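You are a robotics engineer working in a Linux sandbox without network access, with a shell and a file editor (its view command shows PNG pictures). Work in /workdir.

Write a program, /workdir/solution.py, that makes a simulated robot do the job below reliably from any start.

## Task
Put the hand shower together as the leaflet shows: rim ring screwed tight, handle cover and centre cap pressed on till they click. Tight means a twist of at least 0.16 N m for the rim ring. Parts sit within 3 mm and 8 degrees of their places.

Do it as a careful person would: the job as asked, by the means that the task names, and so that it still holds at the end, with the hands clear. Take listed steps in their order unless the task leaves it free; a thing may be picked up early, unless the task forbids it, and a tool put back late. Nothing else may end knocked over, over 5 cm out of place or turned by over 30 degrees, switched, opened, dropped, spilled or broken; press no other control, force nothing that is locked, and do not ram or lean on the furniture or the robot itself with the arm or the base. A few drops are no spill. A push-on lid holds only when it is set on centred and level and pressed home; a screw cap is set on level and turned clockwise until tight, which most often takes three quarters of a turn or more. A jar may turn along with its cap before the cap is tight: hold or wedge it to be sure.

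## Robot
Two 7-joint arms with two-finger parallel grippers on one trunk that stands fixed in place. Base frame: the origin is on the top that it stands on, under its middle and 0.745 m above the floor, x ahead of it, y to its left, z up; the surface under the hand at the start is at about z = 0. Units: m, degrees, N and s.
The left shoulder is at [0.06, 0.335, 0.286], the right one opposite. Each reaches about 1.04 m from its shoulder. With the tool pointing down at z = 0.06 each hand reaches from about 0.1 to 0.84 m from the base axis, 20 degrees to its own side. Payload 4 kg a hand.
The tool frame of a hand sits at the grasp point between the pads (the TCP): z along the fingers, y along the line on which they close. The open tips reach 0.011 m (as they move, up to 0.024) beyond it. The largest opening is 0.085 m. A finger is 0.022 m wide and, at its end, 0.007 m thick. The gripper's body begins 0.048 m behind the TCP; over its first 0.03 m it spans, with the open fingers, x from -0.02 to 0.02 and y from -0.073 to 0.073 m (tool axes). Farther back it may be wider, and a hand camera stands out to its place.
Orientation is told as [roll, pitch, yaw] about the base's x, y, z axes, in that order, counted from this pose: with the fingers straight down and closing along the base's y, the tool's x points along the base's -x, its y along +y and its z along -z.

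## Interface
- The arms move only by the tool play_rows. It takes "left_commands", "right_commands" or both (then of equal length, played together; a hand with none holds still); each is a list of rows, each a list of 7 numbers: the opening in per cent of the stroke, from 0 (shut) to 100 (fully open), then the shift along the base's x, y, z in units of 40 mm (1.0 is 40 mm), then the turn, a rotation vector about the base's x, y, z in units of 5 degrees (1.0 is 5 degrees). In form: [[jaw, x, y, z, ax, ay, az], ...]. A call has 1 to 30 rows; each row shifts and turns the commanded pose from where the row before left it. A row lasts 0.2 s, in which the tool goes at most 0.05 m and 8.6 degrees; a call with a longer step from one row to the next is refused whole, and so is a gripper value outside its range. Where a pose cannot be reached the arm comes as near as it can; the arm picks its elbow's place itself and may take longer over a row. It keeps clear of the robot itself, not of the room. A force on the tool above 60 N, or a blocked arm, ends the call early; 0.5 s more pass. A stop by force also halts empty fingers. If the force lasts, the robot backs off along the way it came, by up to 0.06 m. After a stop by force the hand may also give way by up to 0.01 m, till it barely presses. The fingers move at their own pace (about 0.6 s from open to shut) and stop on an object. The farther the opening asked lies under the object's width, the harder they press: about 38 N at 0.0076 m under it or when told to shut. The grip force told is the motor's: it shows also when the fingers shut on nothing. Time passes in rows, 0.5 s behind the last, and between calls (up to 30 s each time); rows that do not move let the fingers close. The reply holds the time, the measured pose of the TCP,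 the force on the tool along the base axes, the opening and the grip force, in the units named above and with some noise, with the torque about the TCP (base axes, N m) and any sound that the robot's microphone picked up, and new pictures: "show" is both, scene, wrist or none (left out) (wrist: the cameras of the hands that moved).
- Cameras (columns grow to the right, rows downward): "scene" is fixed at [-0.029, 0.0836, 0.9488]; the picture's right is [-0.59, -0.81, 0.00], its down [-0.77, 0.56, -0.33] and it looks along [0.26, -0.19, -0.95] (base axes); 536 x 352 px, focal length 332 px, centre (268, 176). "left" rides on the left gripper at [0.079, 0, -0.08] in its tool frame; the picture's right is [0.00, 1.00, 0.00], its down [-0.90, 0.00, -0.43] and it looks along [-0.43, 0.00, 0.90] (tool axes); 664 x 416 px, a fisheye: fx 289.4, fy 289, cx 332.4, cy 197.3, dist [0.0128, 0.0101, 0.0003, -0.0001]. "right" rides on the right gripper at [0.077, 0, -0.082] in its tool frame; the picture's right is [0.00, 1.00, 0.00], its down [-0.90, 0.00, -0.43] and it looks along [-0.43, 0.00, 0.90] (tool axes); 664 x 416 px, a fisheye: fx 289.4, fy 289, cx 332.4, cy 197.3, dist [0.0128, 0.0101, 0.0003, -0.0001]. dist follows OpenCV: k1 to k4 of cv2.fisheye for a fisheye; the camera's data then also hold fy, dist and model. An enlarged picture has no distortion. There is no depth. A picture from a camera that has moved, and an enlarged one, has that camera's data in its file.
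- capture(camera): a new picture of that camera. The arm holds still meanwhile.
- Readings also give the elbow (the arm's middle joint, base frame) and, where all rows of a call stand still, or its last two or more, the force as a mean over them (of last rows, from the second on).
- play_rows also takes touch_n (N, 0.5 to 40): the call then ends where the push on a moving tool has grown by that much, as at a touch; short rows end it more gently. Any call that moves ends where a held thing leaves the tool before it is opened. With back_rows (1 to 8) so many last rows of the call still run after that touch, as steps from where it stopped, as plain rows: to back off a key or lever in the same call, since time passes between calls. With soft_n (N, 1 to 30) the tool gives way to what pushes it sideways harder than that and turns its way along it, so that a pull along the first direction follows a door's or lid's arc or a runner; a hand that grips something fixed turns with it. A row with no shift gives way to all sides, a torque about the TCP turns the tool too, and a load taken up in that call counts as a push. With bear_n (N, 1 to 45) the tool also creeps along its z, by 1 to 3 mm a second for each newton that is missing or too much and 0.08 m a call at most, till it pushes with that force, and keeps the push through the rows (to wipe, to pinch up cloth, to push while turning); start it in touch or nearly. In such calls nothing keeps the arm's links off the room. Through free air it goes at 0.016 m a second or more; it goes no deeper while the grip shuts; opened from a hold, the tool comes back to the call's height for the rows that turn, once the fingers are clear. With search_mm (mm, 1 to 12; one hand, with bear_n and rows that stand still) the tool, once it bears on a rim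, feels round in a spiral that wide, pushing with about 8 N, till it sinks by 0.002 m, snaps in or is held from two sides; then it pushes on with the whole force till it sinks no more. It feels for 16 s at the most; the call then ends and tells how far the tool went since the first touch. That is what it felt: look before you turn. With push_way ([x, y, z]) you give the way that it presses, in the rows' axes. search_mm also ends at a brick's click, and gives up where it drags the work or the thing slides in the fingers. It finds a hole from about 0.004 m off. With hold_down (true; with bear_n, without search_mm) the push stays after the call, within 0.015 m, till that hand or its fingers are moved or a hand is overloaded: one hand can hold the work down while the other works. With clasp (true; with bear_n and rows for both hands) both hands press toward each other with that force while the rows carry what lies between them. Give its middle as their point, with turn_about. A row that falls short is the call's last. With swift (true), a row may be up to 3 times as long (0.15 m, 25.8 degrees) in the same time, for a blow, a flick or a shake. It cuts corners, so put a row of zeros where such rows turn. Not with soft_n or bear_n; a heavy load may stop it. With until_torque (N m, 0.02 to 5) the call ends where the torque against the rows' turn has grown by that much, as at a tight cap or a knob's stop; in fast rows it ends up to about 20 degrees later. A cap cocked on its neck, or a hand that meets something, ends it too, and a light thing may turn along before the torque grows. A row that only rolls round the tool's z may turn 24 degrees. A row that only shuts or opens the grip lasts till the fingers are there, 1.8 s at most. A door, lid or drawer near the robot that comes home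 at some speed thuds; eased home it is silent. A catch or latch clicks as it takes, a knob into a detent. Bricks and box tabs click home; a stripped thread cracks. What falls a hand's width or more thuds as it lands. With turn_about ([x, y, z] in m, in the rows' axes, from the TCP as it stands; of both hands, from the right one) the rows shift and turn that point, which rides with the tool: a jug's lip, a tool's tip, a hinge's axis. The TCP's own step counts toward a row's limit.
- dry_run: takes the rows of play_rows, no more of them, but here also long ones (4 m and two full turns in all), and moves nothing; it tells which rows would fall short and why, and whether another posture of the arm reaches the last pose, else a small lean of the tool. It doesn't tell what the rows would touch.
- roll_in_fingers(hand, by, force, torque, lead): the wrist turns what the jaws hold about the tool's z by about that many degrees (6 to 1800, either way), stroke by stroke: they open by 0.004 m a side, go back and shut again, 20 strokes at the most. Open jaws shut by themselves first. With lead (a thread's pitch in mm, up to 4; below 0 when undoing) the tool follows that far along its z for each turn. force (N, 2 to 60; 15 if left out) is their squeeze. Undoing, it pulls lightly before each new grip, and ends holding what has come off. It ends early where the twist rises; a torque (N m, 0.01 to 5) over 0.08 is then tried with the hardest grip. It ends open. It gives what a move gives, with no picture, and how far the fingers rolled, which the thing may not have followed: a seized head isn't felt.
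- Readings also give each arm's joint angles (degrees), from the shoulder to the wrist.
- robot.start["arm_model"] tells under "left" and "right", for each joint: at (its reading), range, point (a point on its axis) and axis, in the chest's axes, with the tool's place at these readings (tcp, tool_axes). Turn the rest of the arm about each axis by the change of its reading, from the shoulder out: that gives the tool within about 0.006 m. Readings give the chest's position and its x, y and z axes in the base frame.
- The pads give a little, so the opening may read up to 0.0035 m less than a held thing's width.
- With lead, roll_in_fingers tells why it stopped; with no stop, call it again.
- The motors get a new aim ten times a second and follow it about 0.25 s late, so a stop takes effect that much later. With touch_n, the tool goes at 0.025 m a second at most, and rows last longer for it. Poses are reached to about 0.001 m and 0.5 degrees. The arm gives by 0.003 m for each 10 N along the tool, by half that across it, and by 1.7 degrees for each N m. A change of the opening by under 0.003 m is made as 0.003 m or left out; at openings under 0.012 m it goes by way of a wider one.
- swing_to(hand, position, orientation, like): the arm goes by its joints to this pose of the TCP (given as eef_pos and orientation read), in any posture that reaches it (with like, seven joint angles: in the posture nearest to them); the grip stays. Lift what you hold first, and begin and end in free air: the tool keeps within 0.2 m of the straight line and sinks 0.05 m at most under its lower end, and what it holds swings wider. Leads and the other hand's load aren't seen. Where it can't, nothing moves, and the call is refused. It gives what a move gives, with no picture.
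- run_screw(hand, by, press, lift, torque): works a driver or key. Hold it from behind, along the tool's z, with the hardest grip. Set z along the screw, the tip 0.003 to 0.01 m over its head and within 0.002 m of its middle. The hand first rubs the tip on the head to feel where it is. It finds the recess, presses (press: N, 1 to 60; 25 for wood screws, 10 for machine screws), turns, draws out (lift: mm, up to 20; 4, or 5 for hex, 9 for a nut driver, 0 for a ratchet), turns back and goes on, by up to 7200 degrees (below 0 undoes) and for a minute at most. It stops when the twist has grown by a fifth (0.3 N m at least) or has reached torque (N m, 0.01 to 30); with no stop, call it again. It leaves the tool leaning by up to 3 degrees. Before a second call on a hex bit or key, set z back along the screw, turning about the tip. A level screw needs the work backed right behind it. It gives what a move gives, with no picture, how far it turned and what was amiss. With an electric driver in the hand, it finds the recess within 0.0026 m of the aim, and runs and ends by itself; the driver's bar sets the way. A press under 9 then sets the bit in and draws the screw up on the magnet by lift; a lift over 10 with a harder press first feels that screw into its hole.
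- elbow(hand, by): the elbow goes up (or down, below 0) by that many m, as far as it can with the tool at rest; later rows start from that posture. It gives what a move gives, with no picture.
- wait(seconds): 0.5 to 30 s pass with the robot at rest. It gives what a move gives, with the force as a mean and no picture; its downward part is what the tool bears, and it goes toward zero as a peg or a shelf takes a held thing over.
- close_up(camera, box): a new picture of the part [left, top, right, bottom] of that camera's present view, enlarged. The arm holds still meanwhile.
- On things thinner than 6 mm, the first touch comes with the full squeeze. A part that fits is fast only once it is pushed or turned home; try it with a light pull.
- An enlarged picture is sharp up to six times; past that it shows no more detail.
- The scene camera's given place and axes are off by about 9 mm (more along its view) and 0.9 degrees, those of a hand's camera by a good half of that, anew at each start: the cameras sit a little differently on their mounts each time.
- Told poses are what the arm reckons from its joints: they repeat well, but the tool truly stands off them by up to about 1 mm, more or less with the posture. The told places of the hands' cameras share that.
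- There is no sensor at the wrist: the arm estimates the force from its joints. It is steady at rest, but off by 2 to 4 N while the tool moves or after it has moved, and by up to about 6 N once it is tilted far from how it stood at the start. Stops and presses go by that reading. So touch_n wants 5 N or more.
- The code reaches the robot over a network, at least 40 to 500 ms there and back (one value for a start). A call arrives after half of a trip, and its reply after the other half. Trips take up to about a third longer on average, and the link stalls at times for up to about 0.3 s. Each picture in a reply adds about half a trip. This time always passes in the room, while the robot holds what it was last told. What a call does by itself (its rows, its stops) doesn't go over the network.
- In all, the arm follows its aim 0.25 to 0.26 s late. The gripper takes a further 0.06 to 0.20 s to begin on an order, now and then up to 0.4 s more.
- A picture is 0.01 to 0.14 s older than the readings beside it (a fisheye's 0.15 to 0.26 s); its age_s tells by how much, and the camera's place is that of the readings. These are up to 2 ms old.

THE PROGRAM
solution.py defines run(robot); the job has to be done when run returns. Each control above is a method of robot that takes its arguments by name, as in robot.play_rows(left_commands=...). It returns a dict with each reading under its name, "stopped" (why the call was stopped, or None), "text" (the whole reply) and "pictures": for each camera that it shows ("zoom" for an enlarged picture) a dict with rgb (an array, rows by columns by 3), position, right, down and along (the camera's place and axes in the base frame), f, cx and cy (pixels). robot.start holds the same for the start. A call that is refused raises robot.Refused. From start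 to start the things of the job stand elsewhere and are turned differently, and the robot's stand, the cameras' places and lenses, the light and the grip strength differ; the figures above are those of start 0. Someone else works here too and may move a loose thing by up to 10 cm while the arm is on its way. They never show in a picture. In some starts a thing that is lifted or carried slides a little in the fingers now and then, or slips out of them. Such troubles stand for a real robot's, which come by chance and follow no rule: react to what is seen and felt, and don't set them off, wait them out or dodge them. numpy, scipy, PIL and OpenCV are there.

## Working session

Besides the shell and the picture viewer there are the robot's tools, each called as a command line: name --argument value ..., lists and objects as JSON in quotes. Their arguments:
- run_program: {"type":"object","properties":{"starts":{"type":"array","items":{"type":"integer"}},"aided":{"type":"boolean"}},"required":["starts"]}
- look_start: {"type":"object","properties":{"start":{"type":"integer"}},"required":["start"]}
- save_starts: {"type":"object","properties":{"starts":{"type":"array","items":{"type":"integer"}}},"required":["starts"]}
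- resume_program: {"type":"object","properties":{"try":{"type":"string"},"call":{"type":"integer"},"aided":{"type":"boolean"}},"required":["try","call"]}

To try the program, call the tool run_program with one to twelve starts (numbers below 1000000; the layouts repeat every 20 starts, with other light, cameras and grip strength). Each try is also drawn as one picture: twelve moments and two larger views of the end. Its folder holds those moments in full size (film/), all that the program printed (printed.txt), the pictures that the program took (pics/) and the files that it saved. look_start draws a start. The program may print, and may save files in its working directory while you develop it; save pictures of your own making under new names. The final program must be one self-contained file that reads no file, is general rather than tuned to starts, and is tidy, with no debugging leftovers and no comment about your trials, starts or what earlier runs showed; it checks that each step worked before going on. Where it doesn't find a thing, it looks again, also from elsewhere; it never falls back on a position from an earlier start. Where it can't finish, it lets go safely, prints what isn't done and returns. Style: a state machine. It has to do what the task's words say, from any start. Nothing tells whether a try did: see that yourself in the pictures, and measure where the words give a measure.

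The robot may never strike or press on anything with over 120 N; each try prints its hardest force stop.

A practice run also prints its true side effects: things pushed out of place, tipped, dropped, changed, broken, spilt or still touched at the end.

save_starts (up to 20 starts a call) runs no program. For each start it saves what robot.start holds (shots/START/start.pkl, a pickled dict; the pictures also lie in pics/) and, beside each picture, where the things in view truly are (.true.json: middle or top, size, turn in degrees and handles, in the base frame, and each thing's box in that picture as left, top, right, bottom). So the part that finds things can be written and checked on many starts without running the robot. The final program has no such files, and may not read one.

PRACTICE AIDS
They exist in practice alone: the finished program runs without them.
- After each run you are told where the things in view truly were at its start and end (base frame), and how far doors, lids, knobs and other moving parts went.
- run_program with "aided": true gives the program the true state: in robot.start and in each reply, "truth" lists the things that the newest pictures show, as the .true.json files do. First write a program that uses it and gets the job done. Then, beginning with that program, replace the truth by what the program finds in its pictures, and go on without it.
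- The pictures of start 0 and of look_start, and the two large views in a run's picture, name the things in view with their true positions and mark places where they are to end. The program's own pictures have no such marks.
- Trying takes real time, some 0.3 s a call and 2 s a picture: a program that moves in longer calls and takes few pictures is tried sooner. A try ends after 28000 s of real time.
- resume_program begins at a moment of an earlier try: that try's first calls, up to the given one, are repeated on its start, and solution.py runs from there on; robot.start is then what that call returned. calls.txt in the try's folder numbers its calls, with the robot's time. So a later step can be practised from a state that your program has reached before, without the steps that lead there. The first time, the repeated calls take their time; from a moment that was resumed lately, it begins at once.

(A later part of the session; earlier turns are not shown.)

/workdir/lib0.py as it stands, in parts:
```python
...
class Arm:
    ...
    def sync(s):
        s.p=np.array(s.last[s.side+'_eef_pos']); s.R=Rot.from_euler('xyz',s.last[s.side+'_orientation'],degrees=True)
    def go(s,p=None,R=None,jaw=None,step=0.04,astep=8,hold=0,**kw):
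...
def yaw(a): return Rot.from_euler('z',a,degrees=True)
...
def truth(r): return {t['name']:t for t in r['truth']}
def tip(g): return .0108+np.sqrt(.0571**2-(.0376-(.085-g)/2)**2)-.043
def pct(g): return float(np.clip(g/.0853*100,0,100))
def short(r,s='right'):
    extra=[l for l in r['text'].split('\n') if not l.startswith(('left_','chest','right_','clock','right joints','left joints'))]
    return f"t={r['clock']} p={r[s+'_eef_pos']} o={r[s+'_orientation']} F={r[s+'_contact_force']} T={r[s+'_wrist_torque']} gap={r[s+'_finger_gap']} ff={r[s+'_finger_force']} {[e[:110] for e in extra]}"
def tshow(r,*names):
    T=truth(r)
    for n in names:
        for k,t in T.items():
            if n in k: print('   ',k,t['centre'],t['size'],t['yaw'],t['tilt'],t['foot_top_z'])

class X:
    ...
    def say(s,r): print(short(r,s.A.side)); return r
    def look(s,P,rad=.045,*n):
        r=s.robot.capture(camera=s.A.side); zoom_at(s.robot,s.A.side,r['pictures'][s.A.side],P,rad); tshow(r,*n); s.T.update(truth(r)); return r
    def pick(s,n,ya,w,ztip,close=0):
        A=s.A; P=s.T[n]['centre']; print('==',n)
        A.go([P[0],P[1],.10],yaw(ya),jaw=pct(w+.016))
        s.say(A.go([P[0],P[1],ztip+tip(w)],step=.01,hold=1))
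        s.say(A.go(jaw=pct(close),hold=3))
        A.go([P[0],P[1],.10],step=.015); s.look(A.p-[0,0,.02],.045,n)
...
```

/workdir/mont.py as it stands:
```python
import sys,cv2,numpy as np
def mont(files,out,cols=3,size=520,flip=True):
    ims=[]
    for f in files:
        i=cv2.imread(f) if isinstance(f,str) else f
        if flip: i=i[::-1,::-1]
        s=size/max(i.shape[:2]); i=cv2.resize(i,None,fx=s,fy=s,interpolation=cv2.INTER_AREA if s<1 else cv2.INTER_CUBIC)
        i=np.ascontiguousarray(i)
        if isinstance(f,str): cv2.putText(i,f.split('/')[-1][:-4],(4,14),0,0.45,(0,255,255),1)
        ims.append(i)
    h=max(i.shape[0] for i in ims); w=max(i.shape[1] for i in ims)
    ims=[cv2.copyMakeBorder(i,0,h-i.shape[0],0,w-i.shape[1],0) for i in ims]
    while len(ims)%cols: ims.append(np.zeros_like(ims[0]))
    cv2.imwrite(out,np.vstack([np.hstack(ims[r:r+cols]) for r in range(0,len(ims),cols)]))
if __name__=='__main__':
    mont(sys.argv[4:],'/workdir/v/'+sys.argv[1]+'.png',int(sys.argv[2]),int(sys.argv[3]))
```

View /workdir/v/a.png

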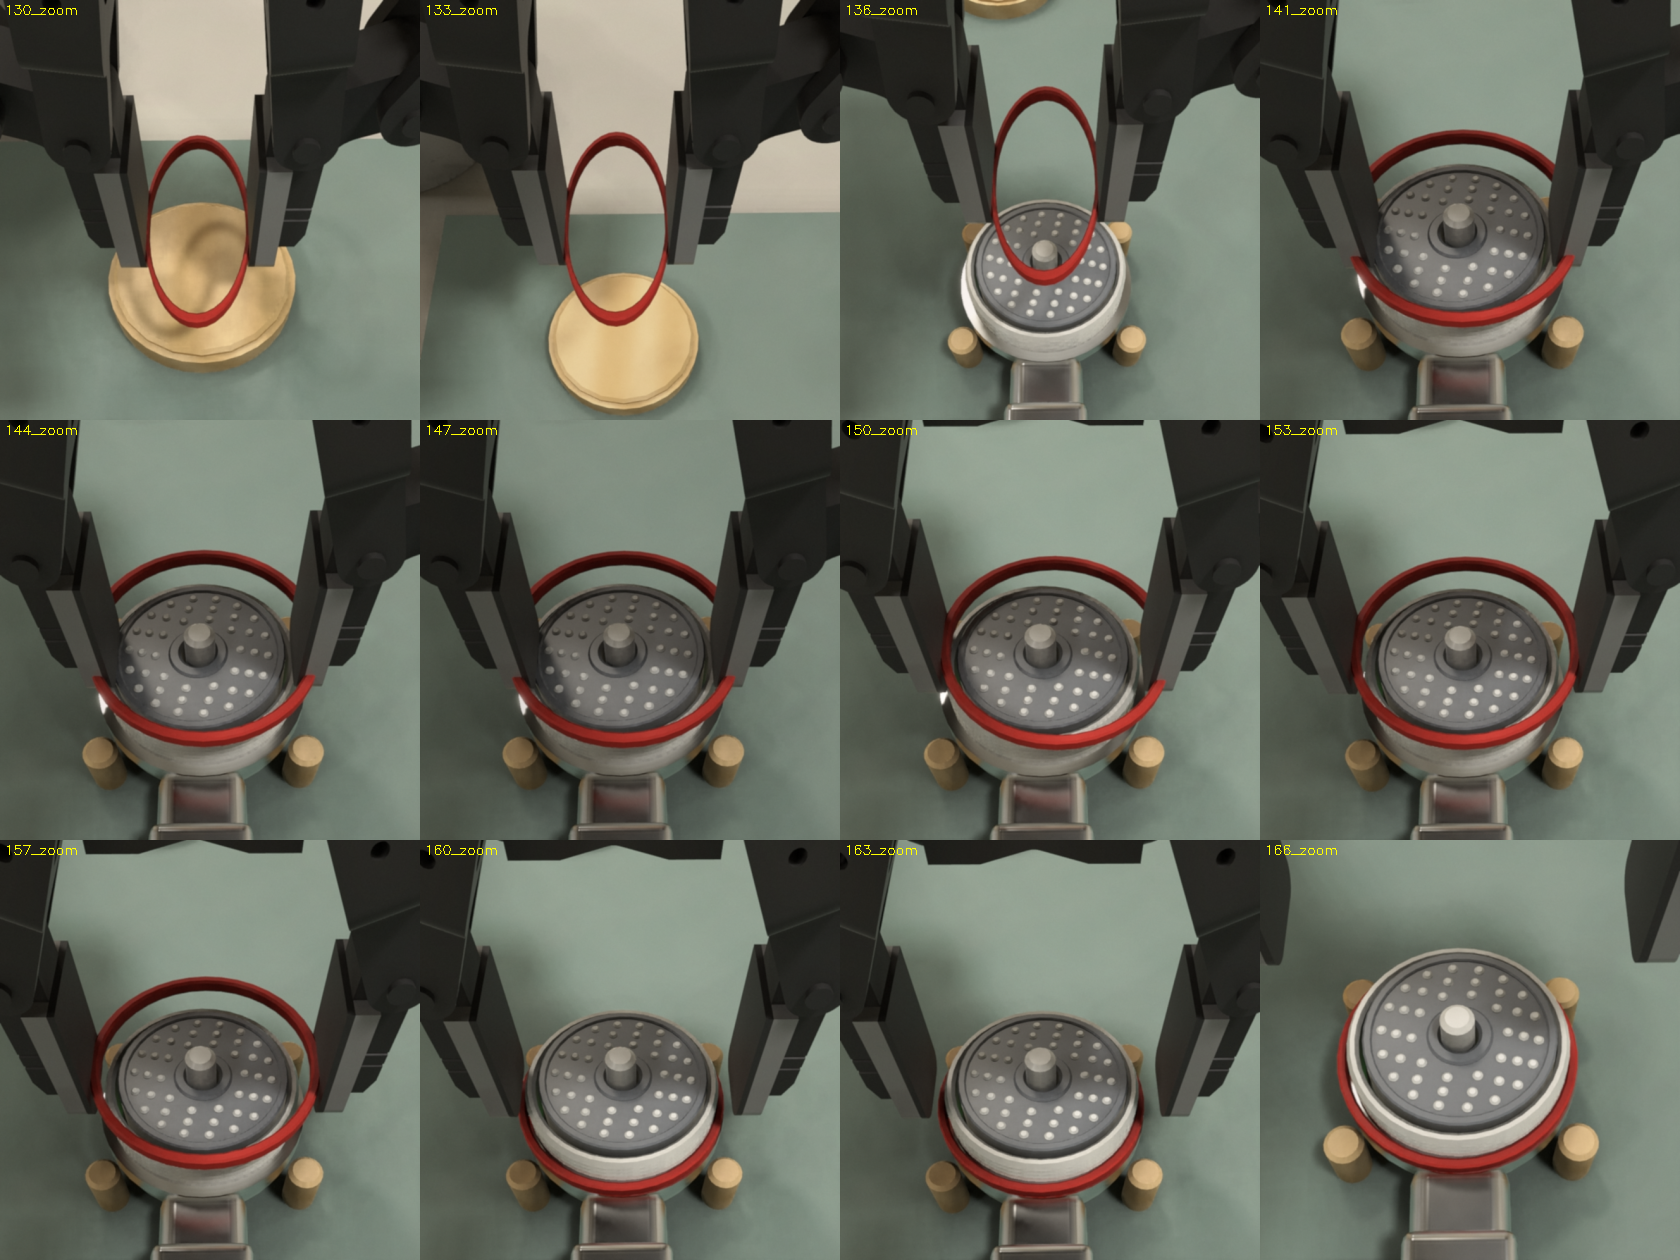

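```bash
cd /workdir
cat lib0.py > solution.py; cat >> solution.py <<'EOF'
def run(robot):
    x=X(robot); x.T.update(truth(robot.capture(camera='scene'))); x.A=A=x.L
    n='rim seal'; ya=135
    P=np.array(x.T[n]['centre']); G=P[:2]
    A.go([*G,.055],yaw(ya),jaw=pct(.068),step=.01,hold=3)
    x.say(A.go([*G,.0185+tip(.0587)],step=.004,hold=1))
    x.say(A.go(jaw=0,hold=4))
    x.say(A.go([*G,.065],step=.03,hold=2))
    r=x.say(A.go([*G,.11],step=.02)); r=x.look(P+[0,0,.065],.045,n)
    off=np.array(x.T[n]['centre'])-A.p; print('offset',off)
    C=x.cup-off[:2]
    x.say(A.go([*C,.11],step=.02))
    x.say(A.go([*C,.08],step=.01)); 
    for z in np.arange(.078,.0695,-.002):
        r=x.say(A.go([*C,z],step=.002))
    x.look([*x.cup,.045],.045,n)
    x.say(robot.wait(seconds=1))
    x.say(A.go(jaw=pct(.055),hold=2)); x.look([*x.cup,.045],.045,n)
    x.say(A.go([*C,.055],step=.002,touch_n=5)); x.look([*x.cup,.045],.045,n)
    x.say(A.go(jaw=pct(.066),hold=2)); x.look([*x.cup,.045],.045,n)
    x.say(A.go([*C,.11],step=.01)); x.look([*x.cup,.04],.045,n)
    n='rim ring'; x.T.update(truth(robot.capture(camera='scene')))
    x.pick(n,135,.059,.0155)
    off=np.array(x.T[n]['centre'])-A.p; print('offset',off); C=x.cup-off[:2]
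    x.say(A.go([*C,.10],step=.02)); x.look([*x.cup,.06],.05,n)
    x.say(A.go([*C,.075],step=.01))
    x.say(A.go([*C,.05],step=.002,touch_n=6)); x.look([*x.cup,.045],.045,n)
    print(A.last['text'])
EOF
```

```text
(no output)
```

resume_program --try "009_start1" --call 100 --aided true

```text
start 1: the program ran to its end; ended at 172 s after 44 calls; force stops 0; side effects: shower rim is still touched; picture: runs/017_start1/film.png
truly, at the start (base frame, m): bead cartridge middle [0.524, -0.223, 0.02], turned -129.0 degrees; swirl wheel middle [0.21, 0.067, 0.016], turned 165.0 degrees; spreader plate middle [0.289, -0.238, 0.016], turned 139.0 degrees; nozzle plate middle [0.323, 0.013, 0.018], turned -60.0 degrees; rim seal middle [0.177, -0.014, 0.022], turned -45.0 degrees; handle cover middle [0.552, -0.299, 0.019], turned -141.0 degrees; rim ring middle [0.374, -0.303, 0.019], turned 79.0 degrees; centre cap middle [0.491, -0.166, 0.018], turned 2.0 degrees; hand shower leaflet middle [0.53, 0.044, 0.133], turned -47.0 degrees; shower body middle [0.376, -0.178, 0.033], turned -45.0 degrees; hand shower board middle [0.368, -0.142, 0.015], turned -45.0 degrees
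truly, at the end (base frame, m): nozzle plate middle [0.329, -0.131, 0.04], turned -62.0 degrees; rim seal middle [0.33, -0.131, 0.034], turned -45.0 degrees; handle cover middle [0.397, -0.199, 0.03], turned 135.0 degrees; rim ring middle [0.329, -0.131, 0.047], turned 79.0 degrees; centre cap middle [0.491, -0.166, 0.018], turned 2.0 degrees; shower body middle [0.377, -0.179, 0.033], turned -45.0 degrees; hand shower board middle [0.368, -0.141, 0.015], turned -45.0 degrees; hand shower leaflet middle [0.53, 0.044, 0.133], turned -47.0 degrees
0.3301, -0.1312, 0.0555] o=[0.0, 0.0, 134.9] F=[0.8, 0.5, 3.5] T=[-0.08, 0.07, 0.12] gap=0.0553 ff=0.6 []
    rim seal [0.328, -0.13, 0.034] [0.059, 0.059, 0.004] -45.0 0 [0.032, 0.036]
t=153.8 p=[0.33, -0.1312, 0.0546] o=[0.0, 0.0, 134.9] F=[0.7, 0.8, 0.7] T=[-0.1, 0.17, -0.06] gap=0.066 ff=0.1 []
    rim seal [0.328, -0.13, 0.034] [0.059, 0.059, 0.004] -45.0 0 [0.032, 0.036]
t=156.1 p=[0.3298, -0.1317, 0.1102] o=[0.0, 0.0, 134.9] F=[0.4, 0.2, -1.9] T=[0.09, 0.13, -0.18] gap=0.066 ff=0.0 []
    rim seal [0.328, -0.13, 0.034] [0.059, 0.059, 0.004] -45.0 0 [0.032, 0.036]
== rim ring
t=160.9 p=[0.3738, -0.3027, 0.0343] o=[0.0, 0.0, 134.9] F=[0.6, -0.2, -0.1] T=[-0.08, 0.2, 0.24] gap=0.0752 ff=0.1 []
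t=162.7 p=[0.3737, -0.3028, 0.0346] o=[0.0, 0.0, 134.9] F=[0.6, -0.5, 0.4] T=[-0.03, 0.16, 0.24] gap=0.06 ff=43.8 []
    rim ring [0.374, -0.304, 0.084] [0.059, 0.059, 0.013] 79.0 0 [0.077, 0.09]
offset [ 0.    -0.001 -0.016]
t=167.7 p=[0.3291, -0.1305, 0.0997] o=[0.0, 0.0, 134.9] F=[0.7, 0.4, -0.6] T=[-0.09, 0.18, -0.03] gap=0.06 ff=43.6 []
    rim ring [0.33, -0.131, 0.084] [0.059, 0.059, 0.013] 79.0 0 [0.077, 0.09]
t=169.3 p=[0.3293, -0.1303, 0.0746] o=[0.0, 0.0, 134.9] F=[1.1, 0.7, -0.3] T=[-0.1, 0.27, 0.13] gap=0.06 ff=43.9 []
t=171.7 p=[0.3294, -0.1308, 0.0627] o=[0.0, 0.0, 134.9] F=[0.6, 1.0, 0.6] T=[-0.11, 0.09, -0.01] gap=0.06 ff=43.7 ['stopped in row 9 (left hand): the force on the tool changed by as much as was asked; the commanded pose now li']
    rim ring [0.329, -0.131, 0.047] [0.059, 0.059, 0.013] 79.0 0 [0.04, 0.053]
clock: 171.7
left_eef_pos: [0.3294, -0.1308, 0.0627]
left_orientation: [0.0, 0.0, 134.9]
left_contact_force: [0.6, 1.0, 0.6]
left_wrist_torque: [-0.11, 0.09, -0.01]
left_finger_gap: 0.06
left_finger_force: 43.7
left_joint angles: [53.0, 46.1, -11.2, 86.1, 10.8, 48.9, -22.8]
left_elbow: [0.2461, 0.0919, 0.5779]
right_eef_pos: [0.351, -0.4992, 0.2996]
right_orientation: [-0.1, 0.1, 149.9]
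right_contact_force: [-1.3, -0.8, 1.2]
right_wrist_torque: [0.2, -0.19, -0.23]
right_finger_gap: 0.0848
right_finger_force: 0.0
right_joint angles: [-23.8, 4.8, 7.3, 103.0, -0.7, 72.2, 1.2]
right_elbow: [0.0909, -0.3502, 0.7049]
left joints allow a turn about the tool's z of: [230.0, -200.0]
chest position: [-0.0, 0.0001, 0.2858]
chest axes: [[1.0, 0.0, 0.0], [0.0, 1.0, 0.0], [0.0, 0.0, 1.0]]
stopped in row 9 (left hand): the force on the tool changed by as much as was asked; the commanded pose now lies on the row's line, as far along as the tool got
```

```bash
cd /workdir; head -22 runs/017_start1/printed.txt | cut -c1-200; python3 mont.py a 3 500 $(ls runs/017_start1/pics/*_zoom.png); tail -3 runs/017_start1/calls.txt
```

```text
t=130.6 p=[0.1776, -0.0139, 0.0374] o=[0.1, -0.2, 134.8] F=[0.0, 0.5, 0.6] T=[-0.22, 0.07, 0.21] gap=0.068 ff=0.1 []
t=132.4 p=[0.1776, -0.0139, 0.0375] o=[0.1, -0.2, 134.9] F=[0.9, 0.6, -0.2] T=[-0.03, 0.1, 0.04] gap=0.0587 ff=43.4 []
t=134.2 p=[0.1768, -0.0144, 0.0642] o=[-0.1, 0.0, 134.9] F=[0.8, 0.3, -0.3] T=[0.06, 0.09, 0.08] gap=0.0272 ff=42.7 []
t=135.5 p=[0.1768, -0.0139, 0.1095] o=[0.0, 0.1, 134.9] F=[1.1, 0.3, -0.2] T=[0.15, 0.15, -0.34] gap=0.0272 ff=43.0 []
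    rim seal [0.176, -0.014, 0.091] [0.059, 0.059, 0.004] -45.0 2 [0.088, 0.094]
offset [-0.001  0.    -0.019]
t=138.5 p=[0.3311, -0.1314, 0.1095] o=[0.0, 0.0, 134.9] F=[0.6, -0.3, -0.3] T=[-0.07, 0.19, -0.08] gap=0.0272 ff=42.9 []
t=139.8 p=[0.3298, -0.1311, 0.0793] o=[-0.1, 0.0, 134.9] F=[0.6, 0.6, 0.9] T=[-0.24, 0.15, -0.09] gap=0.0272 ff=43.2 []
t=140.8 p=[0.33, -0.1314, 0.0779] o=[-0.1, 0.0, 134.9] F=[0.5, 0.5, 0.3] T=[-0.25, 0.09, -0.06] gap=0.0272 ff=42.7 []
t=141.8 p=[0.3302, -0.1314, 0.0754] o=[-0.1, 0.0, 134.9] F=[1.2, 1.1, 0.4] T=[0.12, -0.02, 0.01] gap=0.0272 ff=42.9 []
t=142.9 p=[0.33, -0.1313, 0.0731] o=[-0.1, 0.0, 134.9] F=[0.8, 0.4, 0.2] T=[-0.02, 0.12, 0.02] gap=0.0272 ff=43.2 []
t=143.9 p=[0.3303, -0.1315, 0.0714] o=[-0.1, 0.0, 134.9] F=[1.0, 0.9, 0.2] T=[-0.16, 0.32, -0.09] gap=0.0293 ff=44.8 []
t=145.4 p=[0.3318, -0.1315, 0.0732] o=[-0.1, 0.2, 135.0] F=[1.5, 0.5, 1.8] T=[-0.07, 0.1, 0.05] gap=0.0165 ff=3.3 []
    rim seal [0.33, -0.132, 0.046] [0.059, 0.059, 0.004] -44.0 0 [0.044, 0.048]
t=147.5 p=[0.3306, -0.1321, 0.0707] o=[0.0, 0.1, 134.9] F=[0.6, 0.5, 3.3] T=[-0.05, 0.02, -0.04] gap=0.008 ff=43.4 []
t=149.3 p=[0.3299, -0.1316, 0.0694] o=[0.1, 0.0, 134.9] F=[1.7, 0.5, 1.3] T=[-0.03, 0.36, -0.06] gap=0.0548 ff=0.0 []
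    rim seal [0.328, -0.13, 0.034] [0.059, 0.059, 0.004] -45.0 0 [0.032, 0.036]
t=152.0 p=[0.3301, -0.1312, 0.0555] o=[0.0, 0.0, 134.9] F=[0.8, 0.5, 3.5] T=[-0.08, 0.07, 0.12] gap=0.0553 ff=0.6 []
    rim seal [0.328, -0.13, 0.034] [0.059, 0.059, 0.004] -45.0 0 [0.032, 0.036]
t=153.8 p=[0.33, -0.1312, 0.0546] o=[0.0, 0.0, 134.9] F=[0.7, 0.8, 0.7] T=[-0.1, 0.17, -0.06] gap=0.066 ff=0.1 []
    rim seal [0.328, -0.13, 0.034] [0.059, 0.059, 0.004] -45.0 0 [0.032, 0.036]
t=156.1 p=[0.3298, -0.1317, 0.1102] o=[0.0, 0.0, 134.9] F=[0.4, 0.2, -1.9] T=[0.09, 0.13, -0.18] gap=0.066 ff=0.0 []
142 171.7 s play_rows
143 171.8 s capture
144 172.1 s close_up
```

View /workdir/v/a.png

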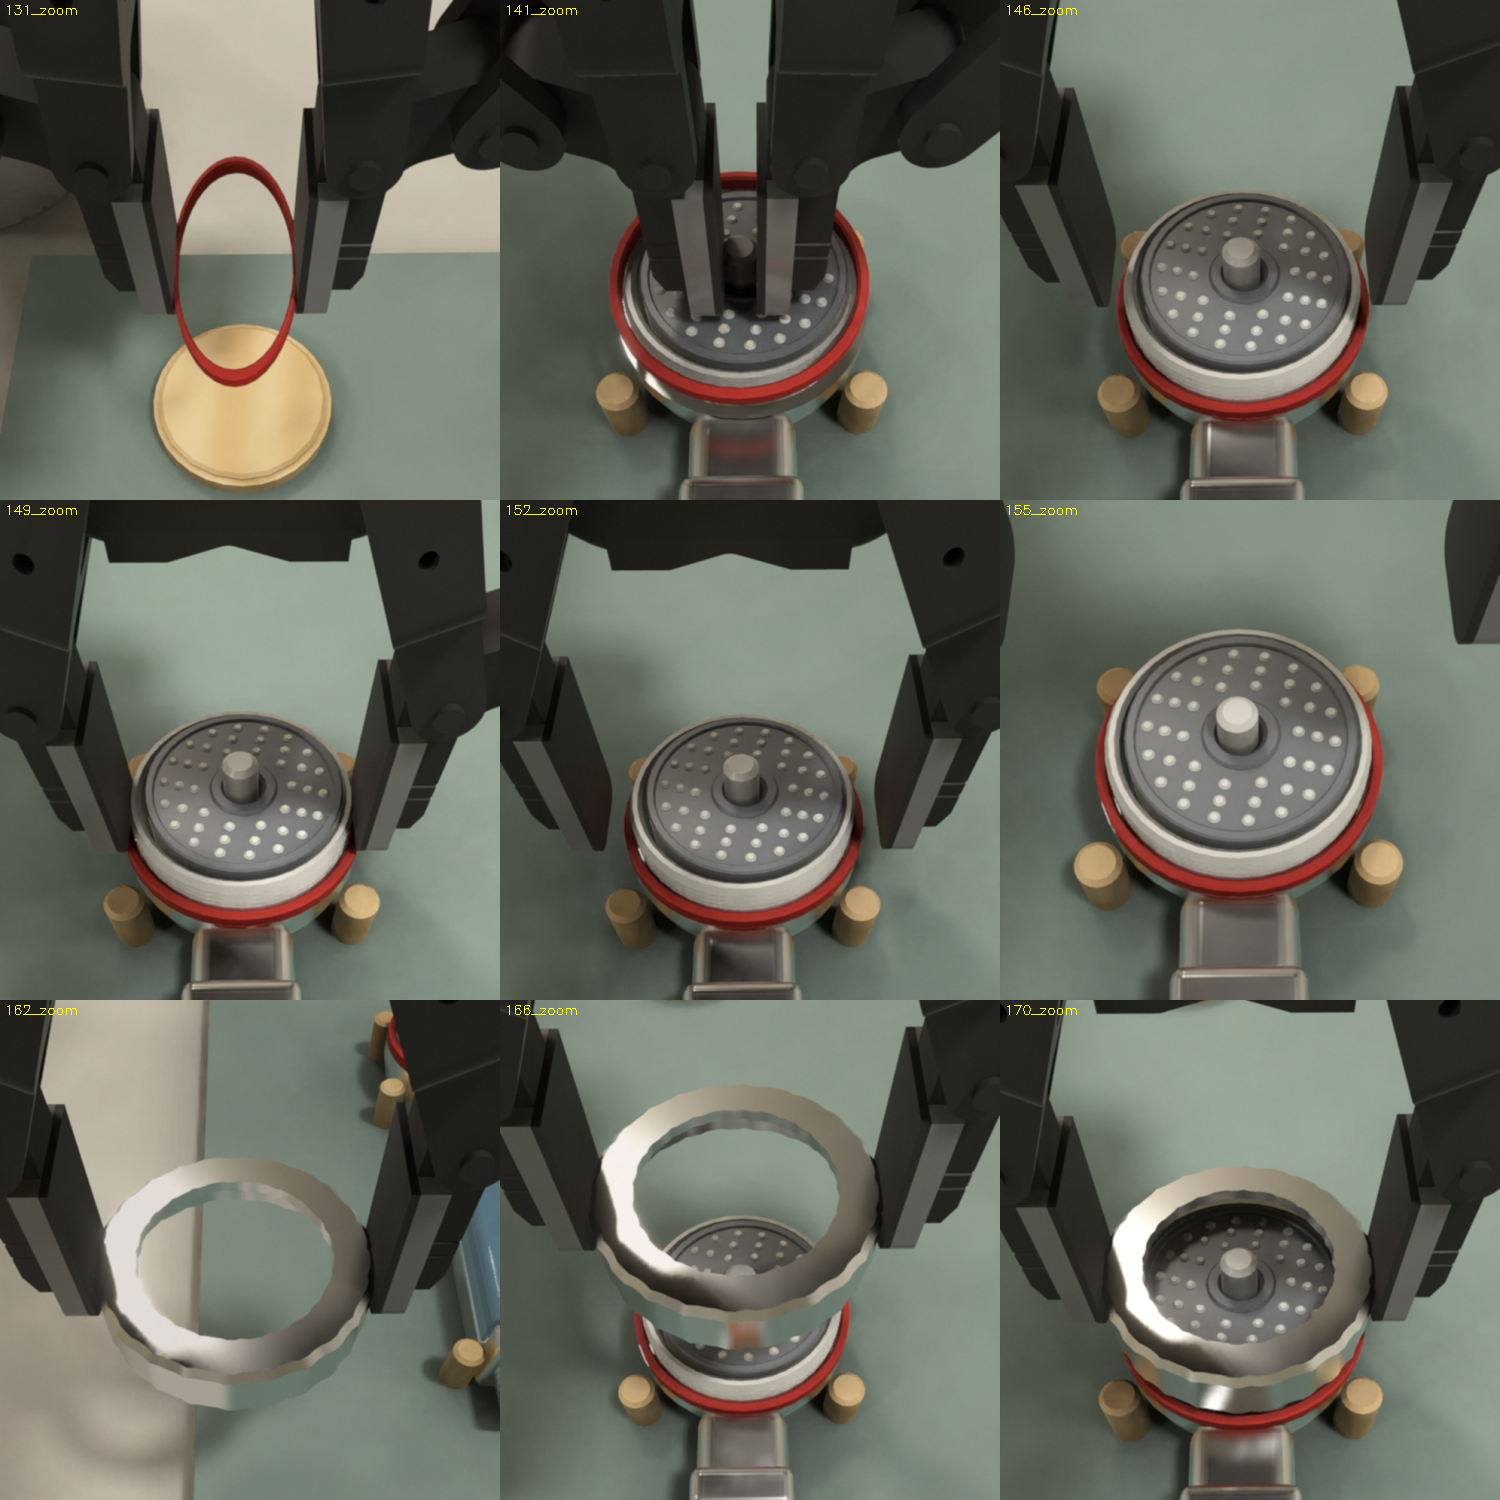

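```bash
cd /workdir; cat lib0.py > solution.py; cat >> solution.py <<'EOF'
def run(robot):
    x=X.__new__(X); x.robot=robot; r=robot.wait(seconds=.5); 
    class S: start=r
    x.L=Arm(S,'left'); x.L.r=robot; x.A=A=x.L; A.jaw=0; x.T={}
    x.cup=np.array([.3288,-.1308]); n='rim ring'
    for i in range(5):
        r=robot.play_rows(left_commands=[[0,0,0,0,0,0,-1.5]]*4,bear_n=6,until_torque=.3); print(short(r,'left'),r['left_joint angles']); 
        tshow(robot.capture(camera='left'),n)
    for k in range(3):
        A.last=r; A.sync()
        x.say(A.go(jaw=pct(.07),hold=2)); x.say(A.go(R=A.R*yaw(120),hold=0)); x.say(A.go(jaw=0,hold=3))
        for i in range(4):
            r=robot.play_rows(left_commands=[[0,0,0,0,0,0,-1.5]]*4,bear_n=6,until_torque=.3); print(short(r,'left'),r['left_joint angles']); 
            tshow(robot.capture(camera='left'),n,'body','board')
            if r['stopped']: break
        if r['stopped']: break
    print(r['text'])
    A.last=r; A.sync()
    x.say(A.go(jaw=pct(.07),hold=2)); A.go([*A.p[:2],.1],step=.01); x.look([*x.cup,.045],.045,n,'seal')
EOF
```

```text
(no output)
```

resume_program --try "017_start1" --call 142 --aided true

```text
start 1: the program ran to its end; ended at 229 s after 48 calls; force stops 0; side effects: none; picture: runs/018_start1/film.png
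truly, at the start (base frame, m): bead cartridge middle [0.524, -0.223, 0.02], turned -129.0 degrees; swirl wheel middle [0.21, 0.067, 0.016], turned 165.0 degrees; spreader plate middle [0.289, -0.238, 0.016], turned 139.0 degrees; nozzle plate middle [0.323, 0.013, 0.018], turned -60.0 degrees; rim seal middle [0.177, -0.014, 0.022], turned -45.0 degrees; handle cover middle [0.552, -0.299, 0.019], turned -141.0 degrees; rim ring middle [0.374, -0.303, 0.019], turned 79.0 degrees; centre cap middle [0.491, -0.166, 0.018], turned 2.0 degrees; hand shower leaflet middle [0.53, 0.044, 0.133], turned -47.0 degrees; shower body middle [0.376, -0.178, 0.033], turned -45.0 degrees; hand shower board middle [0.368, -0.142, 0.015], turned -45.0 degrees
truly, at the end (base frame, m): nozzle plate middle [0.329, -0.132, 0.04], turned -62.0 degrees; rim seal middle [0.329, -0.131, 0.034], turned -166.0 degrees; handle cover middle [0.397, -0.2, 0.03], turned 135.0 degrees; rim ring middle [0.329, -0.132, 0.044], turned -70.0 degrees; centre cap middle [0.492, -0.166, 0.018], turned 2.0 degrees; shower body middle [0.377, -0.179, 0.033], turned -45.0 degrees; hand shower board middle [0.368, -0.142, 0.015], turned -45.0 degrees; hand shower leaflet middle [0.53, 0.044, 0.133], turned -47.0 degrees
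20.0 0 [0.038, 0.051]
    shower body [0.377, -0.179, 0.033] [0.193, 0.059, 0.042] -45.0 0 [0.012, 0.054]
    hand shower board [0.368, -0.142, 0.015] [0.58, 0.25, 0.029] -45.0 0 [0.0, 0.029]
t=221.1 p=[0.3294, -0.1309, 0.0511] o=[0.6, -0.3, 45.3] F=[0.5, 2.4, 4.6] T=[0.01, 0.26, 0.02] gap=0.06 ff=43.3 [] [42.3, 51.4, -31.2, 85.2, 30.8, 52.8, 51.6]
    rim ring [0.329, -0.132, 0.044] [0.059, 0.059, 0.013] -10.0 0 [0.038, 0.051]
    shower body [0.377, -0.179, 0.033] [0.193, 0.059, 0.042] -45.0 0 [0.012, 0.054]
    hand shower board [0.368, -0.142, 0.015] [0.58, 0.25, 0.029] -45.0 0 [0.0, 0.029]
t=222.9 p=[0.3294, -0.1311, 0.051] o=[0.6, -0.4, 15.4] F=[-0.7, 2.0, 5.3] T=[0.07, 0.13, 0.02] gap=0.06 ff=43.5 [] [39.1, 53.4, -38.0, 85.2, 37.7, 55.3, 76.4]
    rim ring [0.329, -0.132, 0.044] [0.059, 0.059, 0.013] -40.0 0 [0.038, 0.051]
    shower body [0.377, -0.179, 0.033] [0.193, 0.059, 0.042] -45.0 0 [0.012, 0.054]
    hand shower board [0.368, -0.142, 0.015] [0.58, 0.25, 0.029] -45.0 0 [0.0, 0.029]
t=224.5 p=[0.3294, -0.1313, 0.0508] o=[0.7, -0.5, -14.8] F=[-0.4, 4.9, 8.6] T=[-0.26, 0.28, 0.01] gap=0.06 ff=43.7 [] [36.2, 55.6, -44.5, 85.5, 44.3, 57.7, 101.8]
    rim ring [0.329, -0.132, 0.044] [0.059, 0.059, 0.013] -70.0 0 [0.037, 0.05]
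    shower body [0.377, -0.179, 0.033] [0.193, 0.059, 0.042] -45.0 0 [0.012, 0.054]
    hand shower board [0.368, -0.142, 0.015] [0.58, 0.25, 0.029] -45.0 0 [0.0, 0.029]
clock: 224.5
left_eef_pos: [0.3294, -0.1313, 0.0508]
left_orientation: [0.7, -0.5, -14.8]
left_contact_force: [-0.4, 4.9, 8.6]
left_wrist_torque: [-0.26, 0.28, 0.01]
left_finger_gap: 0.06
left_finger_force: 43.7
left_joint angles: [36.2, 55.6, -44.5, 85.5, 44.3, 57.7, 101.8]
left_elbow: [0.3421, 0.1319, 0.5271]
right_eef_pos: [0.3509, -0.4992, 0.2996]
right_orientation: [-0.1, 0.1, 149.9]
right_contact_force: [-1.4, -0.7, 1.1]
right_wrist_torque: [0.18, -0.21, -0.22]
right_finger_gap: 0.0848
right_finger_force: 0.2
right_joint angles: [-23.8, 4.8, 7.3, 103.0, -0.7, 72.2, 1.2]
right_elbow: [0.0909, -0.3502, 0.7049]
left joints allow a turn about the tool's z of: [90.0, -350.0]
chest position: [-0.0, 0.0001, 0.2858]
chest axes: [[1.0, 0.0, 0.0001], [0.0, 1.0, 0.0], [-0.0001, 0.0, 1.0]]
t=226.6 p=[0.3294, -0.1313, 0.0508] o=[0.7, -0.5, -14.8] F=[0.5, 1.9, 0.7] T=[-0.33, 0.2, -0.05] gap=0.0695 ff=0.1 []
    rim ring [0.329, -0.132, 0.044] [0.059, 0.059, 0.013] -70.0 0 [0.037, 0.05]
    rim seal [0.329, -0.131, 0.034] [0.059, 0.059, 0.004] -166.0 0 [0.032, 0.036]
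```

```bash
cd /workdir; cat runs/018_start1/printed.txt | cut -c1-300| grep -v "^left_\|^right_\|^chest"
```

```text
t=175.0 p=[0.3291, -0.1307, 0.0626] o=[0.0, 0.0, 105.3] F=[-0.3, 1.6, 5.3] T=[0.12, 0.15, -0.05] gap=0.06 ff=44.2 [] [48.7, 47.3, -18.9, 85.8, 18.1, 50.0, 1.1]
    rim ring [0.329, -0.131, 0.047] [0.059, 0.059, 0.013] 50.0 0 [0.04, 0.053]
t=176.7 p=[0.3289, -0.1308, 0.0625] o=[0.0, -0.1, 75.1] F=[-0.8, 2.8, 6.2] T=[0.01, 0.13, 0.08] gap=0.06 ff=43.7 [] [44.5, 48.8, -26.6, 85.6, 25.4, 51.7, 25.7]
    rim ring [0.329, -0.131, 0.046] [0.059, 0.059, 0.013] 20.0 0 [0.04, 0.053]
t=178.4 p=[0.3288, -0.1309, 0.0623] o=[0.1, -0.1, 44.9] F=[-0.8, 2.6, 6.0] T=[0.05, 0.17, 0.08] gap=0.06 ff=43.9 [] [40.8, 50.8, -33.9, 85.4, 32.4, 54.0, 50.7]
    rim ring [0.329, -0.131, 0.046] [0.059, 0.059, 0.013] -10.0 0 [0.04, 0.053]
t=180.1 p=[0.3289, -0.1308, 0.0621] o=[0.2, -0.1, 15.2] F=[-0.2, 1.7, 5.4] T=[0.16, 0.25, 0.07] gap=0.06 ff=43.7 [] [37.5, 53.0, -40.8, 85.3, 38.9, 56.6, 75.9]
    rim ring [0.329, -0.131, 0.046] [0.059, 0.059, 0.013] -40.0 0 [0.039, 0.053]
t=181.7 p=[0.3289, -0.1307, 0.0619] o=[0.2, -0.1, -14.9] F=[0.4, 1.9, 6.2] T=[0.2, 0.32, 0.12] gap=0.06 ff=43.5 [] [34.7, 55.5, -47.3, 85.2, 44.9, 59.5, 101.8]
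    rim ring [0.329, -0.131, 0.046] [0.059, 0.059, 0.013] -70.0 0 [0.039, 0.052]
t=183.7 p=[0.3289, -0.1307, 0.0619] o=[0.2, -0.1, -14.9] F=[1.5, -0.4, 0.2] T=[0.16, 0.27, 0.09] gap=0.0695 ff=0.0 []
t=187.6 p=[0.3285, -0.1302, 0.059] o=[-0.3, -0.2, 105.3] F=[0.5, 0.3, -0.8] T=[0.0, 0.0, -0.12] gap=0.0695 ff=0.0 []
t=189.2 p=[0.3288, -0.13, 0.0593] o=[-0.5, -0.2, 105.1] F=[0.5, 1.0, -0.1] T=[-0.12, 0.04, -0.23] gap=0.0595 ff=44.0 []
t=191.1 p=[0.3291, -0.1303, 0.0594] o=[-0.5, -0.2, 75.0] F=[-0.8, 2.6, 7.5] T=[0.24, -0.03, 0.02] gap=0.0595 ff=43.2 [] [45.5, 48.6, -25.1, 86.3, 25.1, 50.6, 25.8]
    rim ring [0.329, -0.132, 0.046] [0.059, 0.059, 0.013] -100.0 0 [0.039, 0.052]
    shower body [0.377, -0.179, 0.033] [0.193, 0.059, 0.042] -45.0 0 [0.012, 0.054]
    hand shower board [0.368, -0.142, 0.015] [0.58, 0.25, 0.029] -45.0 0 [0.0, 0.029]
t=192.7 p=[0.3295, -0.1304, 0.0593] o=[-0.5, -0.2, 45.3] F=[-1.0, 2.2, 5.5] T=[0.14, -0.14, 0.04] gap=0.0595 ff=43.4 [] [41.4, 50.4, -32.6, 86.2, 32.0, 52.5, 50.5]
    rim ring [0.329, -0.132, 0.046] [0.059, 0.059, 0.013] -130.0 0 [0.039, 0.052]
    shower body [0.377, -0.179, 0.033] [0.193, 0.059, 0.042] -45.0 0 [0.012, 0.054]
    hand shower board [0.368, -0.142, 0.015] [0.58, 0.25, 0.029] -45.0 0 [0.0, 0.029]
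t=194.4 p=[0.3296, -0.1307, 0.0591] o=[-0.4, -0.3, 15.3] F=[1.9, 1.2, 4.5] T=[0.03, 0.37, -0.06] gap=0.0595 ff=43.2 [] [37.8, 52.7, -39.7, 86.1, 38.6, 55.0, 75.8]
    rim ring [0.329, -0.132, 0.045] [0.059, 0.059, 0.013] -160.0 0 [0.039, 0.052]
    shower body [0.377, -0.179, 0.033] [0.193, 0.059, 0.042] -45.0 0 [0.012, 0.054]
    hand shower board [0.368, -0.142, 0.015] [0.58, 0.25, 0.029] -45.0 0 [0.0, 0.029]
t=196.1 p=[0.3298, -0.131, 0.059] o=[-0.4, -0.4, -14.9] F=[2.0, 2.5, 5.0] T=[-0.02, 0.23, 0.11] gap=0.0595 ff=43.5 [] [34.7, 55.3, -46.5, 86.0, 44.7, 57.9, 101.9]
    rim ring [0.329, -0.132, 0.045] [0.059, 0.059, 0.013] 170.0 0 [0.039, 0.052]
    shower body [0.377, -0.179, 0.033] [0.193, 0.059, 0.042] -45.0 0 [0.012, 0.054]
    hand shower board [0.368, -0.142, 0.015] [0.58, 0.25, 0.029] -45.0 0 [0.0, 0.029]
t=198.1 p=[0.3298, -0.1309, 0.059] o=[-0.4, -0.3, -14.9] F=[1.5, 0.7, -0.2] T=[-0.1, 0.2, 0.07] gap=0.0705 ff=0.0 []
t=201.8 p=[0.3291, -0.1307, 0.0559] o=[-0.2, 0.8, 105.1] F=[0.9, 0.7, -0.2] T=[-0.15, 0.25, -0.16] gap=0.0705 ff=0.0 []
t=203.6 p=[0.3288, -0.1304, 0.0554] o=[0.1, 0.8, 105.0] F=[-0.5, 1.1, 0.1] T=[-0.02, 0.01, -0.05] gap=0.0592 ff=43.3 []
t=205.1 p=[0.3285, -0.1306, 0.0552] o=[0.0, 0.7, 75.1] F=[-0.5, 3.5, 7.6] T=[0.08, 0.28, 0.05] gap=0.0592 ff=43.9 [] [45.0, 48.8, -24.9, 86.7, 24.0, 49.3, 26.9]
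    rim ring [0.329, -0.131, 0.045] [0.059, 0.059, 0.013] 140.0 0 [0.038, 0.052]
    shower body [0.376, -0.179, 0.033] [0.193, 0.059, 0.042] -45.0 0 [0.012, 0.054]
    hand shower board [0.368, -0.142, 0.015] [0.58, 0.25, 0.029] -45.0 0 [0.0, 0.029]
t=206.7 p=[0.3285, -0.1306, 0.0551] o=[0.1, 0.8, 45.1] F=[-2.1, 3.7, 7.0] T=[0.01, 0.07, 0.06] gap=0.0592 ff=44.0 [] [40.9, 51.0, -32.6, 86.0, 30.9, 52.1, 51.9]
    rim ring [0.329, -0.131, 0.045] [0.059, 0.059, 0.013] 110.0 0 [0.038, 0.051]
    shower body [0.377, -0.179, 0.033] [0.193, 0.059, 0.042] -45.0 0 [0.012, 0.054]
    hand shower board [0.368, -0.142, 0.015] [0.58, 0.25, 0.029] -45.0 0 [0.0, 0.029]
t=208.4 p=[0.3285, -0.1305, 0.0549] o=[0.2, 0.9, 15.0] F=[-1.9, 3.0, 7.1] T=[0.1, 0.26, -0.14] gap=0.0592 ff=43.8 [] [37.5, 53.5, -39.8, 85.3, 37.5, 55.4, 77.4]
    rim ring [0.329, -0.131, 0.045] [0.059, 0.059, 0.013] 80.0 0 [0.038, 0.051]
    shower body [0.377, -0.179, 0.033] [0.193, 0.059, 0.042] -45.0 0 [0.012, 0.054]
    hand shower board [0.368, -0.142, 0.015] [0.58, 0.25, 0.029] -45.0 0 [0.0, 0.029]
t=210.4 p=[0.3286, -0.1304, 0.0547] o=[0.1, 0.8, -14.9] F=[-0.3, 3.2, 7.5] T=[0.16, 0.18, -0.15] gap=0.0592 ff=43.9 [] [34.9, 56.1, -46.2, 84.8, 43.7, 58.9, 103.1]
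    rim ring [0.329, -0.131, 0.045] [0.059, 0.059, 0.013] 50.0 0 [0.038, 0.051]
    shower body [0.377, -0.179, 0.033] [0.193, 0.059, 0.042] -45.0 0 [0.012, 0.054]
    hand shower board [0.368, -0.142, 0.015] [0.58, 0.25, 0.029] -45.0 0 [0.0, 0.029]
t=212.5 p=[0.3286, -0.1304, 0.0548] o=[0.1, 0.9, -14.9] F=[-0.1, 0.5, -0.7] T=[0.08, 0.1, -0.19] gap=0.07 ff=0.0 []
t=216.2 p=[0.3295, -0.1304, 0.0511] o=[0.5, -0.3, 105.2] F=[0.3, 0.1, 0.2] T=[-0.05, -0.04, -0.14] gap=0.07 ff=0.1 []
t=218.0 p=[0.3291, -0.1306, 0.0514] o=[0.5, -0.3, 105.3] F=[0.7, 0.2, 0.4] T=[0.1, -0.07, -0.08] gap=0.06 ff=43.7 []
t=219.5 p=[0.3292, -0.1308, 0.0512] o=[0.5, -0.3, 75.1] F=[-0.5, 3.8, 4.7] T=[-0.14, 0.12, 0.18] gap=0.06 ff=43.8 [] [45.8, 49.6, -24.0, 85.5, 23.4, 50.5, 27.4]
    rim ring [0.329, -0.131, 0.044] [0.059, 0.059, 0.013] 20.0 0 [0.038, 0.051]
    shower body [0.377, -0.179, 0.033] [0.193, 0.059, 0.042] -45.0 0 [0.012, 0.054]
    hand shower board [0.368, -0.142, 0.015] [0.58, 0.25, 0.029] -45.0 0 [0.0, 0.029]
t=221.1 p=[0.3294, -0.1309, 0.0511] o=[0.6, -0.3, 45.3] F=[0.5, 2.4, 4.6] T=[0.01, 0.26, 0.02] gap=0.06 ff=43.3 [] [42.3, 51.4, -31.2, 85.2, 30.8, 52.8, 51.6]
    rim ring [0.329, -0.132, 0.044] [0.059, 0.059, 0.013] -10.0 0 [0.038, 0.051]
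    shower body [0.377, -0.179, 0.033] [0.193, 0.059, 0.042] -45.0 0 [0.012, 0.054]
    hand shower board [0.368, -0.142, 0.015] [0.58, 0.25, 0.029] -45.0 0 [0.0, 0.029]
t=222.9 p=[0.3294, -0.1311, 0.051] o=[0.6, -0.4, 15.4] F=[-0.7, 2.0, 5.3] T=[0.07, 0.13, 0.02] gap=0.06 ff=43.5 [] [39.1, 53.4, -38.0, 85.2, 37.7, 55.3, 76.4]
    rim ring [0.329, -0.132, 0.044] [0.059, 0.059, 0.013] -40.0 0 [0.038, 0.051]
    shower body [0.377, -0.179, 0.033] [0.193, 0.059, 0.042] -45.0 0 [0.012, 0.054]
    hand shower board [0.368, -0.142, 0.015] [0.58, 0.25, 0.029] -45.0 0 [0.0, 0.029]
t=224.5 p=[0.3294, -0.1313, 0.0508] o=[0.7, -0.5, -14.8] F=[-0.4, 4.9, 8.6] T=[-0.26, 0.28, 0.01] gap=0.06 ff=43.7 [] [36.2, 55.6, -44.5, 85.5, 44.3, 57.7, 101.8]
    rim ring [0.329, -0.132, 0.044] [0.059, 0.059, 0.013] -70.0 0 [0.037, 0.05]
    shower body [0.377, -0.179, 0.033] [0.193, 0.059, 0.042] -45.0 0 [0.012, 0.054]
    hand shower board [0.368, -0.142, 0.015] [0.58, 0.25, 0.029] -45.0 0 [0.0, 0.029]
clock: 224.5
left joints allow a turn about the tool's z of: [90.0, -350.0]
t=226.6 p=[0.3294, -0.1313, 0.0508] o=[0.7, -0.5, -14.8] F=[0.5, 1.9, 0.7] T=[-0.33, 0.2, -0.05] gap=0.0695 ff=0.1 []
    rim ring [0.329, -0.132, 0.044] [0.059, 0.059, 0.013] -70.0 0 [0.037, 0.05]
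    rim seal [0.329, -0.131, 0.034] [0.059, 0.059, 0.004] -166.0 0 [0.032, 0.036]
```

```bash
cd /workdir; cat >> lib0.py <<'EOF'
def resume(robot,side='left'):
    x=X.__new__(X); x.robot=robot; r=robot.wait(seconds=.5)
    class S: start=r
    x.L=Arm(S,'left'); x.L.r=robot; x.R=Arm(S,'right'); x.R.r=robot; x.A=x.L if side=='left' else x.R; x.T={}
    x.cup=np.array([.3288,-.1312]); return x,x.A
EOF
tail -6 runs/018_start1/calls.txt
cat lib0.py > solution.py; cat >> solution.py <<'EOF'
def run(robot):
    x,A=resume(robot); n='rim ring'; A.jaw=pct(.07)
    lim=[.3,.45,.6,.9,1.3,2]
    for k in range(6):
        A.go([*x.cup,.059],yaw(45),jaw=pct(.07)); A.go(R=yaw(150),hold=1); A.go(jaw=0,hold=3)
        for i in range(9):
            r=robot.play_rows(left_commands=[[0,0,0,0,0,0,-1]]*3,until_torque=lim[0]); 
            print(k,r['left_orientation'][2],r['left_eef_pos'][2],r['left_contact_force'],r['left_wrist_torque'],r['left_finger_gap'],[l[:150] for l in r['text'].split('\n') if l.startswith(('stopped','heard'))])
            if r['stopped']: 
                T=truth(robot.capture(camera='left')); print('   lim',lim[0],[(k[:8],t['yaw'],t['centre']) for k,t in T.items() if k in ('rim ring','shower body','hand shower board')])
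                lim.pop(0)
                if not lim or 'heard' in r['text']: return
        A.last=r; A.sync(); A.go(jaw=pct(.07),hold=2)
EOF
```

```text
185 224.5 s play_rows
186 224.7 s capture
187 226.6 s play_rows
188 228.2 s play_rows
189 228.3 s capture
190 228.6 s close_up
```

resume_program --try "018_start1" --call 187 --aided true

```text
start 1: the program ran to its end; ended at 329 s after 71 calls; force stops 0; side effects: shower rim is still touched; picture: runs/019_start1/film.png
truly, at the start (base frame, m): bead cartridge middle [0.524, -0.223, 0.02], turned -129.0 degrees; swirl wheel middle [0.21, 0.067, 0.016], turned 165.0 degrees; spreader plate middle [0.289, -0.238, 0.016], turned 139.0 degrees; nozzle plate middle [0.323, 0.013, 0.018], turned -60.0 degrees; rim seal middle [0.177, -0.014, 0.022], turned -45.0 degrees; handle cover middle [0.552, -0.299, 0.019], turned -141.0 degrees; rim ring middle [0.374, -0.303, 0.019], turned 79.0 degrees; centre cap middle [0.491, -0.166, 0.018], turned 2.0 degrees; hand shower leaflet middle [0.53, 0.044, 0.133], turned -47.0 degrees; shower body middle [0.376, -0.178, 0.033], turned -45.0 degrees; hand shower board middle [0.368, -0.142, 0.015], turned -45.0 degrees
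truly, at the end (base frame, m): nozzle plate middle [0.36, -0.118, 0.04], turned -64.0 degrees; rim seal middle [0.36, -0.118, 0.034], turned -169.0 degrees; handle cover middle [0.424, -0.189, 0.03], turned 132.0 degrees; rim ring middle [0.36, -0.118, 0.043], turned 80.0 degrees; centre cap middle [0.52, -0.162, 0.018], turned 0.0 degrees; shower body middle [0.405, -0.168, 0.033], turned -48.0 degrees; hand shower board middle [0.398, -0.131, 0.015], turned -48.0 degrees; hand shower leaflet middle [0.536, 0.047, 0.133], turned -48.0 degrees
['stopped in row 3 (left hand): the torque grew by the amount asked; the commanded pose is now the measured one']
   lim 0.9 [('rim ring', 83.0, [0.328, -0.131, 0.043]), ('shower b', -44.0, [0.376, -0.179, 0.033]), ('hand sho', -45.0, [0.368, -0.142, 0.015])]
1 56.6 0.058 [2.2, 0.0, -0.6] [0.0, 0.17, 0.54] 0.0592 []
1 42.1 0.0579 [0.1, 1.2, -0.3] [-0.14, 0.09, 0.88] 0.06 []
2 143.2 0.0594 [-0.4, 1.3, 0.0] [-0.39, 0.06, -0.18] 0.0595 ['stopped in row 3 (left hand): the torque grew by the amount asked; the commanded pose is now the measured one']
   lim 1.3 [('rim ring', 81.0, [0.328, -0.131, 0.043]), ('shower b', -44.0, [0.376, -0.179, 0.033]), ('hand sho', -45.0, [0.368, -0.142, 0.015])]
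2 130.2 0.0592 [1.0, -1.5, -0.6] [0.01, 0.11, 0.92] 0.0595 []
2 115.2 0.0592 [0.6, -0.1, -0.5] [-0.28, 0.27, 0.86] 0.06 []
2 100.3 0.0593 [-0.3, -0.1, 0.3] [0.1, 0.1, 1.0] 0.0592 []
2 84.8 0.0593 [0.5, 0.9, 0.0] [-0.07, 0.36, 0.42] 0.0595 []
2 70.5 0.0592 [-2.0, 1.0, -0.1] [-0.2, 0.01, 1.05] 0.06 []
2 54.9 0.0591 [-2.9, 0.6, 0.8] [0.0, 0.07, 0.76] 0.0592 []
2 40.0 0.0589 [-3.0, 1.2, 0.0] [-0.17, 0.17, 0.88] 0.0595 []
2 25.4 0.0588 [-1.6, 2.0, -0.5] [0.0, 0.03, 0.83] 0.06 []
3 134.9 0.06 [2.0, 2.2, 0.3] [0.13, 0.08, 0.68] 0.06 []
3 120.1 0.0598 [2.3, 2.7, -0.8] [-0.13, 0.05, 0.96] 0.0595 []
3 104.2 0.0599 [2.5, 2.4, 0.3] [-0.15, 0.14, 0.43] 0.0592 []
3 89.6 0.0598 [1.5, 1.5, -0.7] [-0.18, -0.02, 0.66] 0.06 []
3 75.5 0.0599 [-2.0, 0.3, 0.1] [0.08, 0.25, 1.3] 0.0592 []
3 58.9 0.0597 [-2.0, 1.1, 0.4] [0.08, 0.04, 0.35] 0.0595 []
3 44.5 0.0594 [-4.1, 2.7, 1.0] [0.14, 0.13, 1.13] 0.06 []
3 29.8 0.0593 [-3.8, 3.0, 0.6] [0.07, 0.02, 1.05] 0.0595 []
3 14.0 0.0592 [-1.5, 2.9, -1.0] [0.18, 0.32, 0.68] 0.0592 []
4 136.1 0.0592 [1.8, 3.0, 1.2] [-0.1, 0.2, 1.21] 0.06 []
4 121.2 0.0591 [1.9, 2.9, -0.4] [0.11, 0.11, 1.11] 0.0595 []
4 104.7 0.0592 [2.0, 1.5, -0.6] [-0.05, 0.2, 0.2] 0.0595 []
4 90.8 0.0589 [-0.3, -1.0, 0.2] [0.04, 0.36, 0.8] 0.06 []
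4 76.5 0.059 [-3.2, -2.8, -0.6] [-0.16, 0.16, 1.15] 0.0592 []
4 60.0 0.0595 [-0.3, -4.6, -0.9] [-0.08, 0.24, 0.61] 0.0592 []
4 44.2 0.0601 [-5.9, -1.3, 1.8] [-0.05, 0.37, 0.3] 0.0555 []
4 28.7 0.06 [-5.8, -1.8, 1.4] [0.19, 0.34, -0.03] 0.0088 []
4 18.2 0.0588 [0.3, -0.2, 0.8] [0.04, 0.22, -0.05] 0.0 ['stopped in row 3 (left hand): the held thing left the tool; the commanded pose is now the measured one']
   lim 2 [('rim ring', 80.0, [0.36, -0.118, 0.043]), ('shower b', -48.0, [0.405, -0.168, 0.033]), ('hand sho', -48.0, [0.398, -0.131, 0.015])]
```

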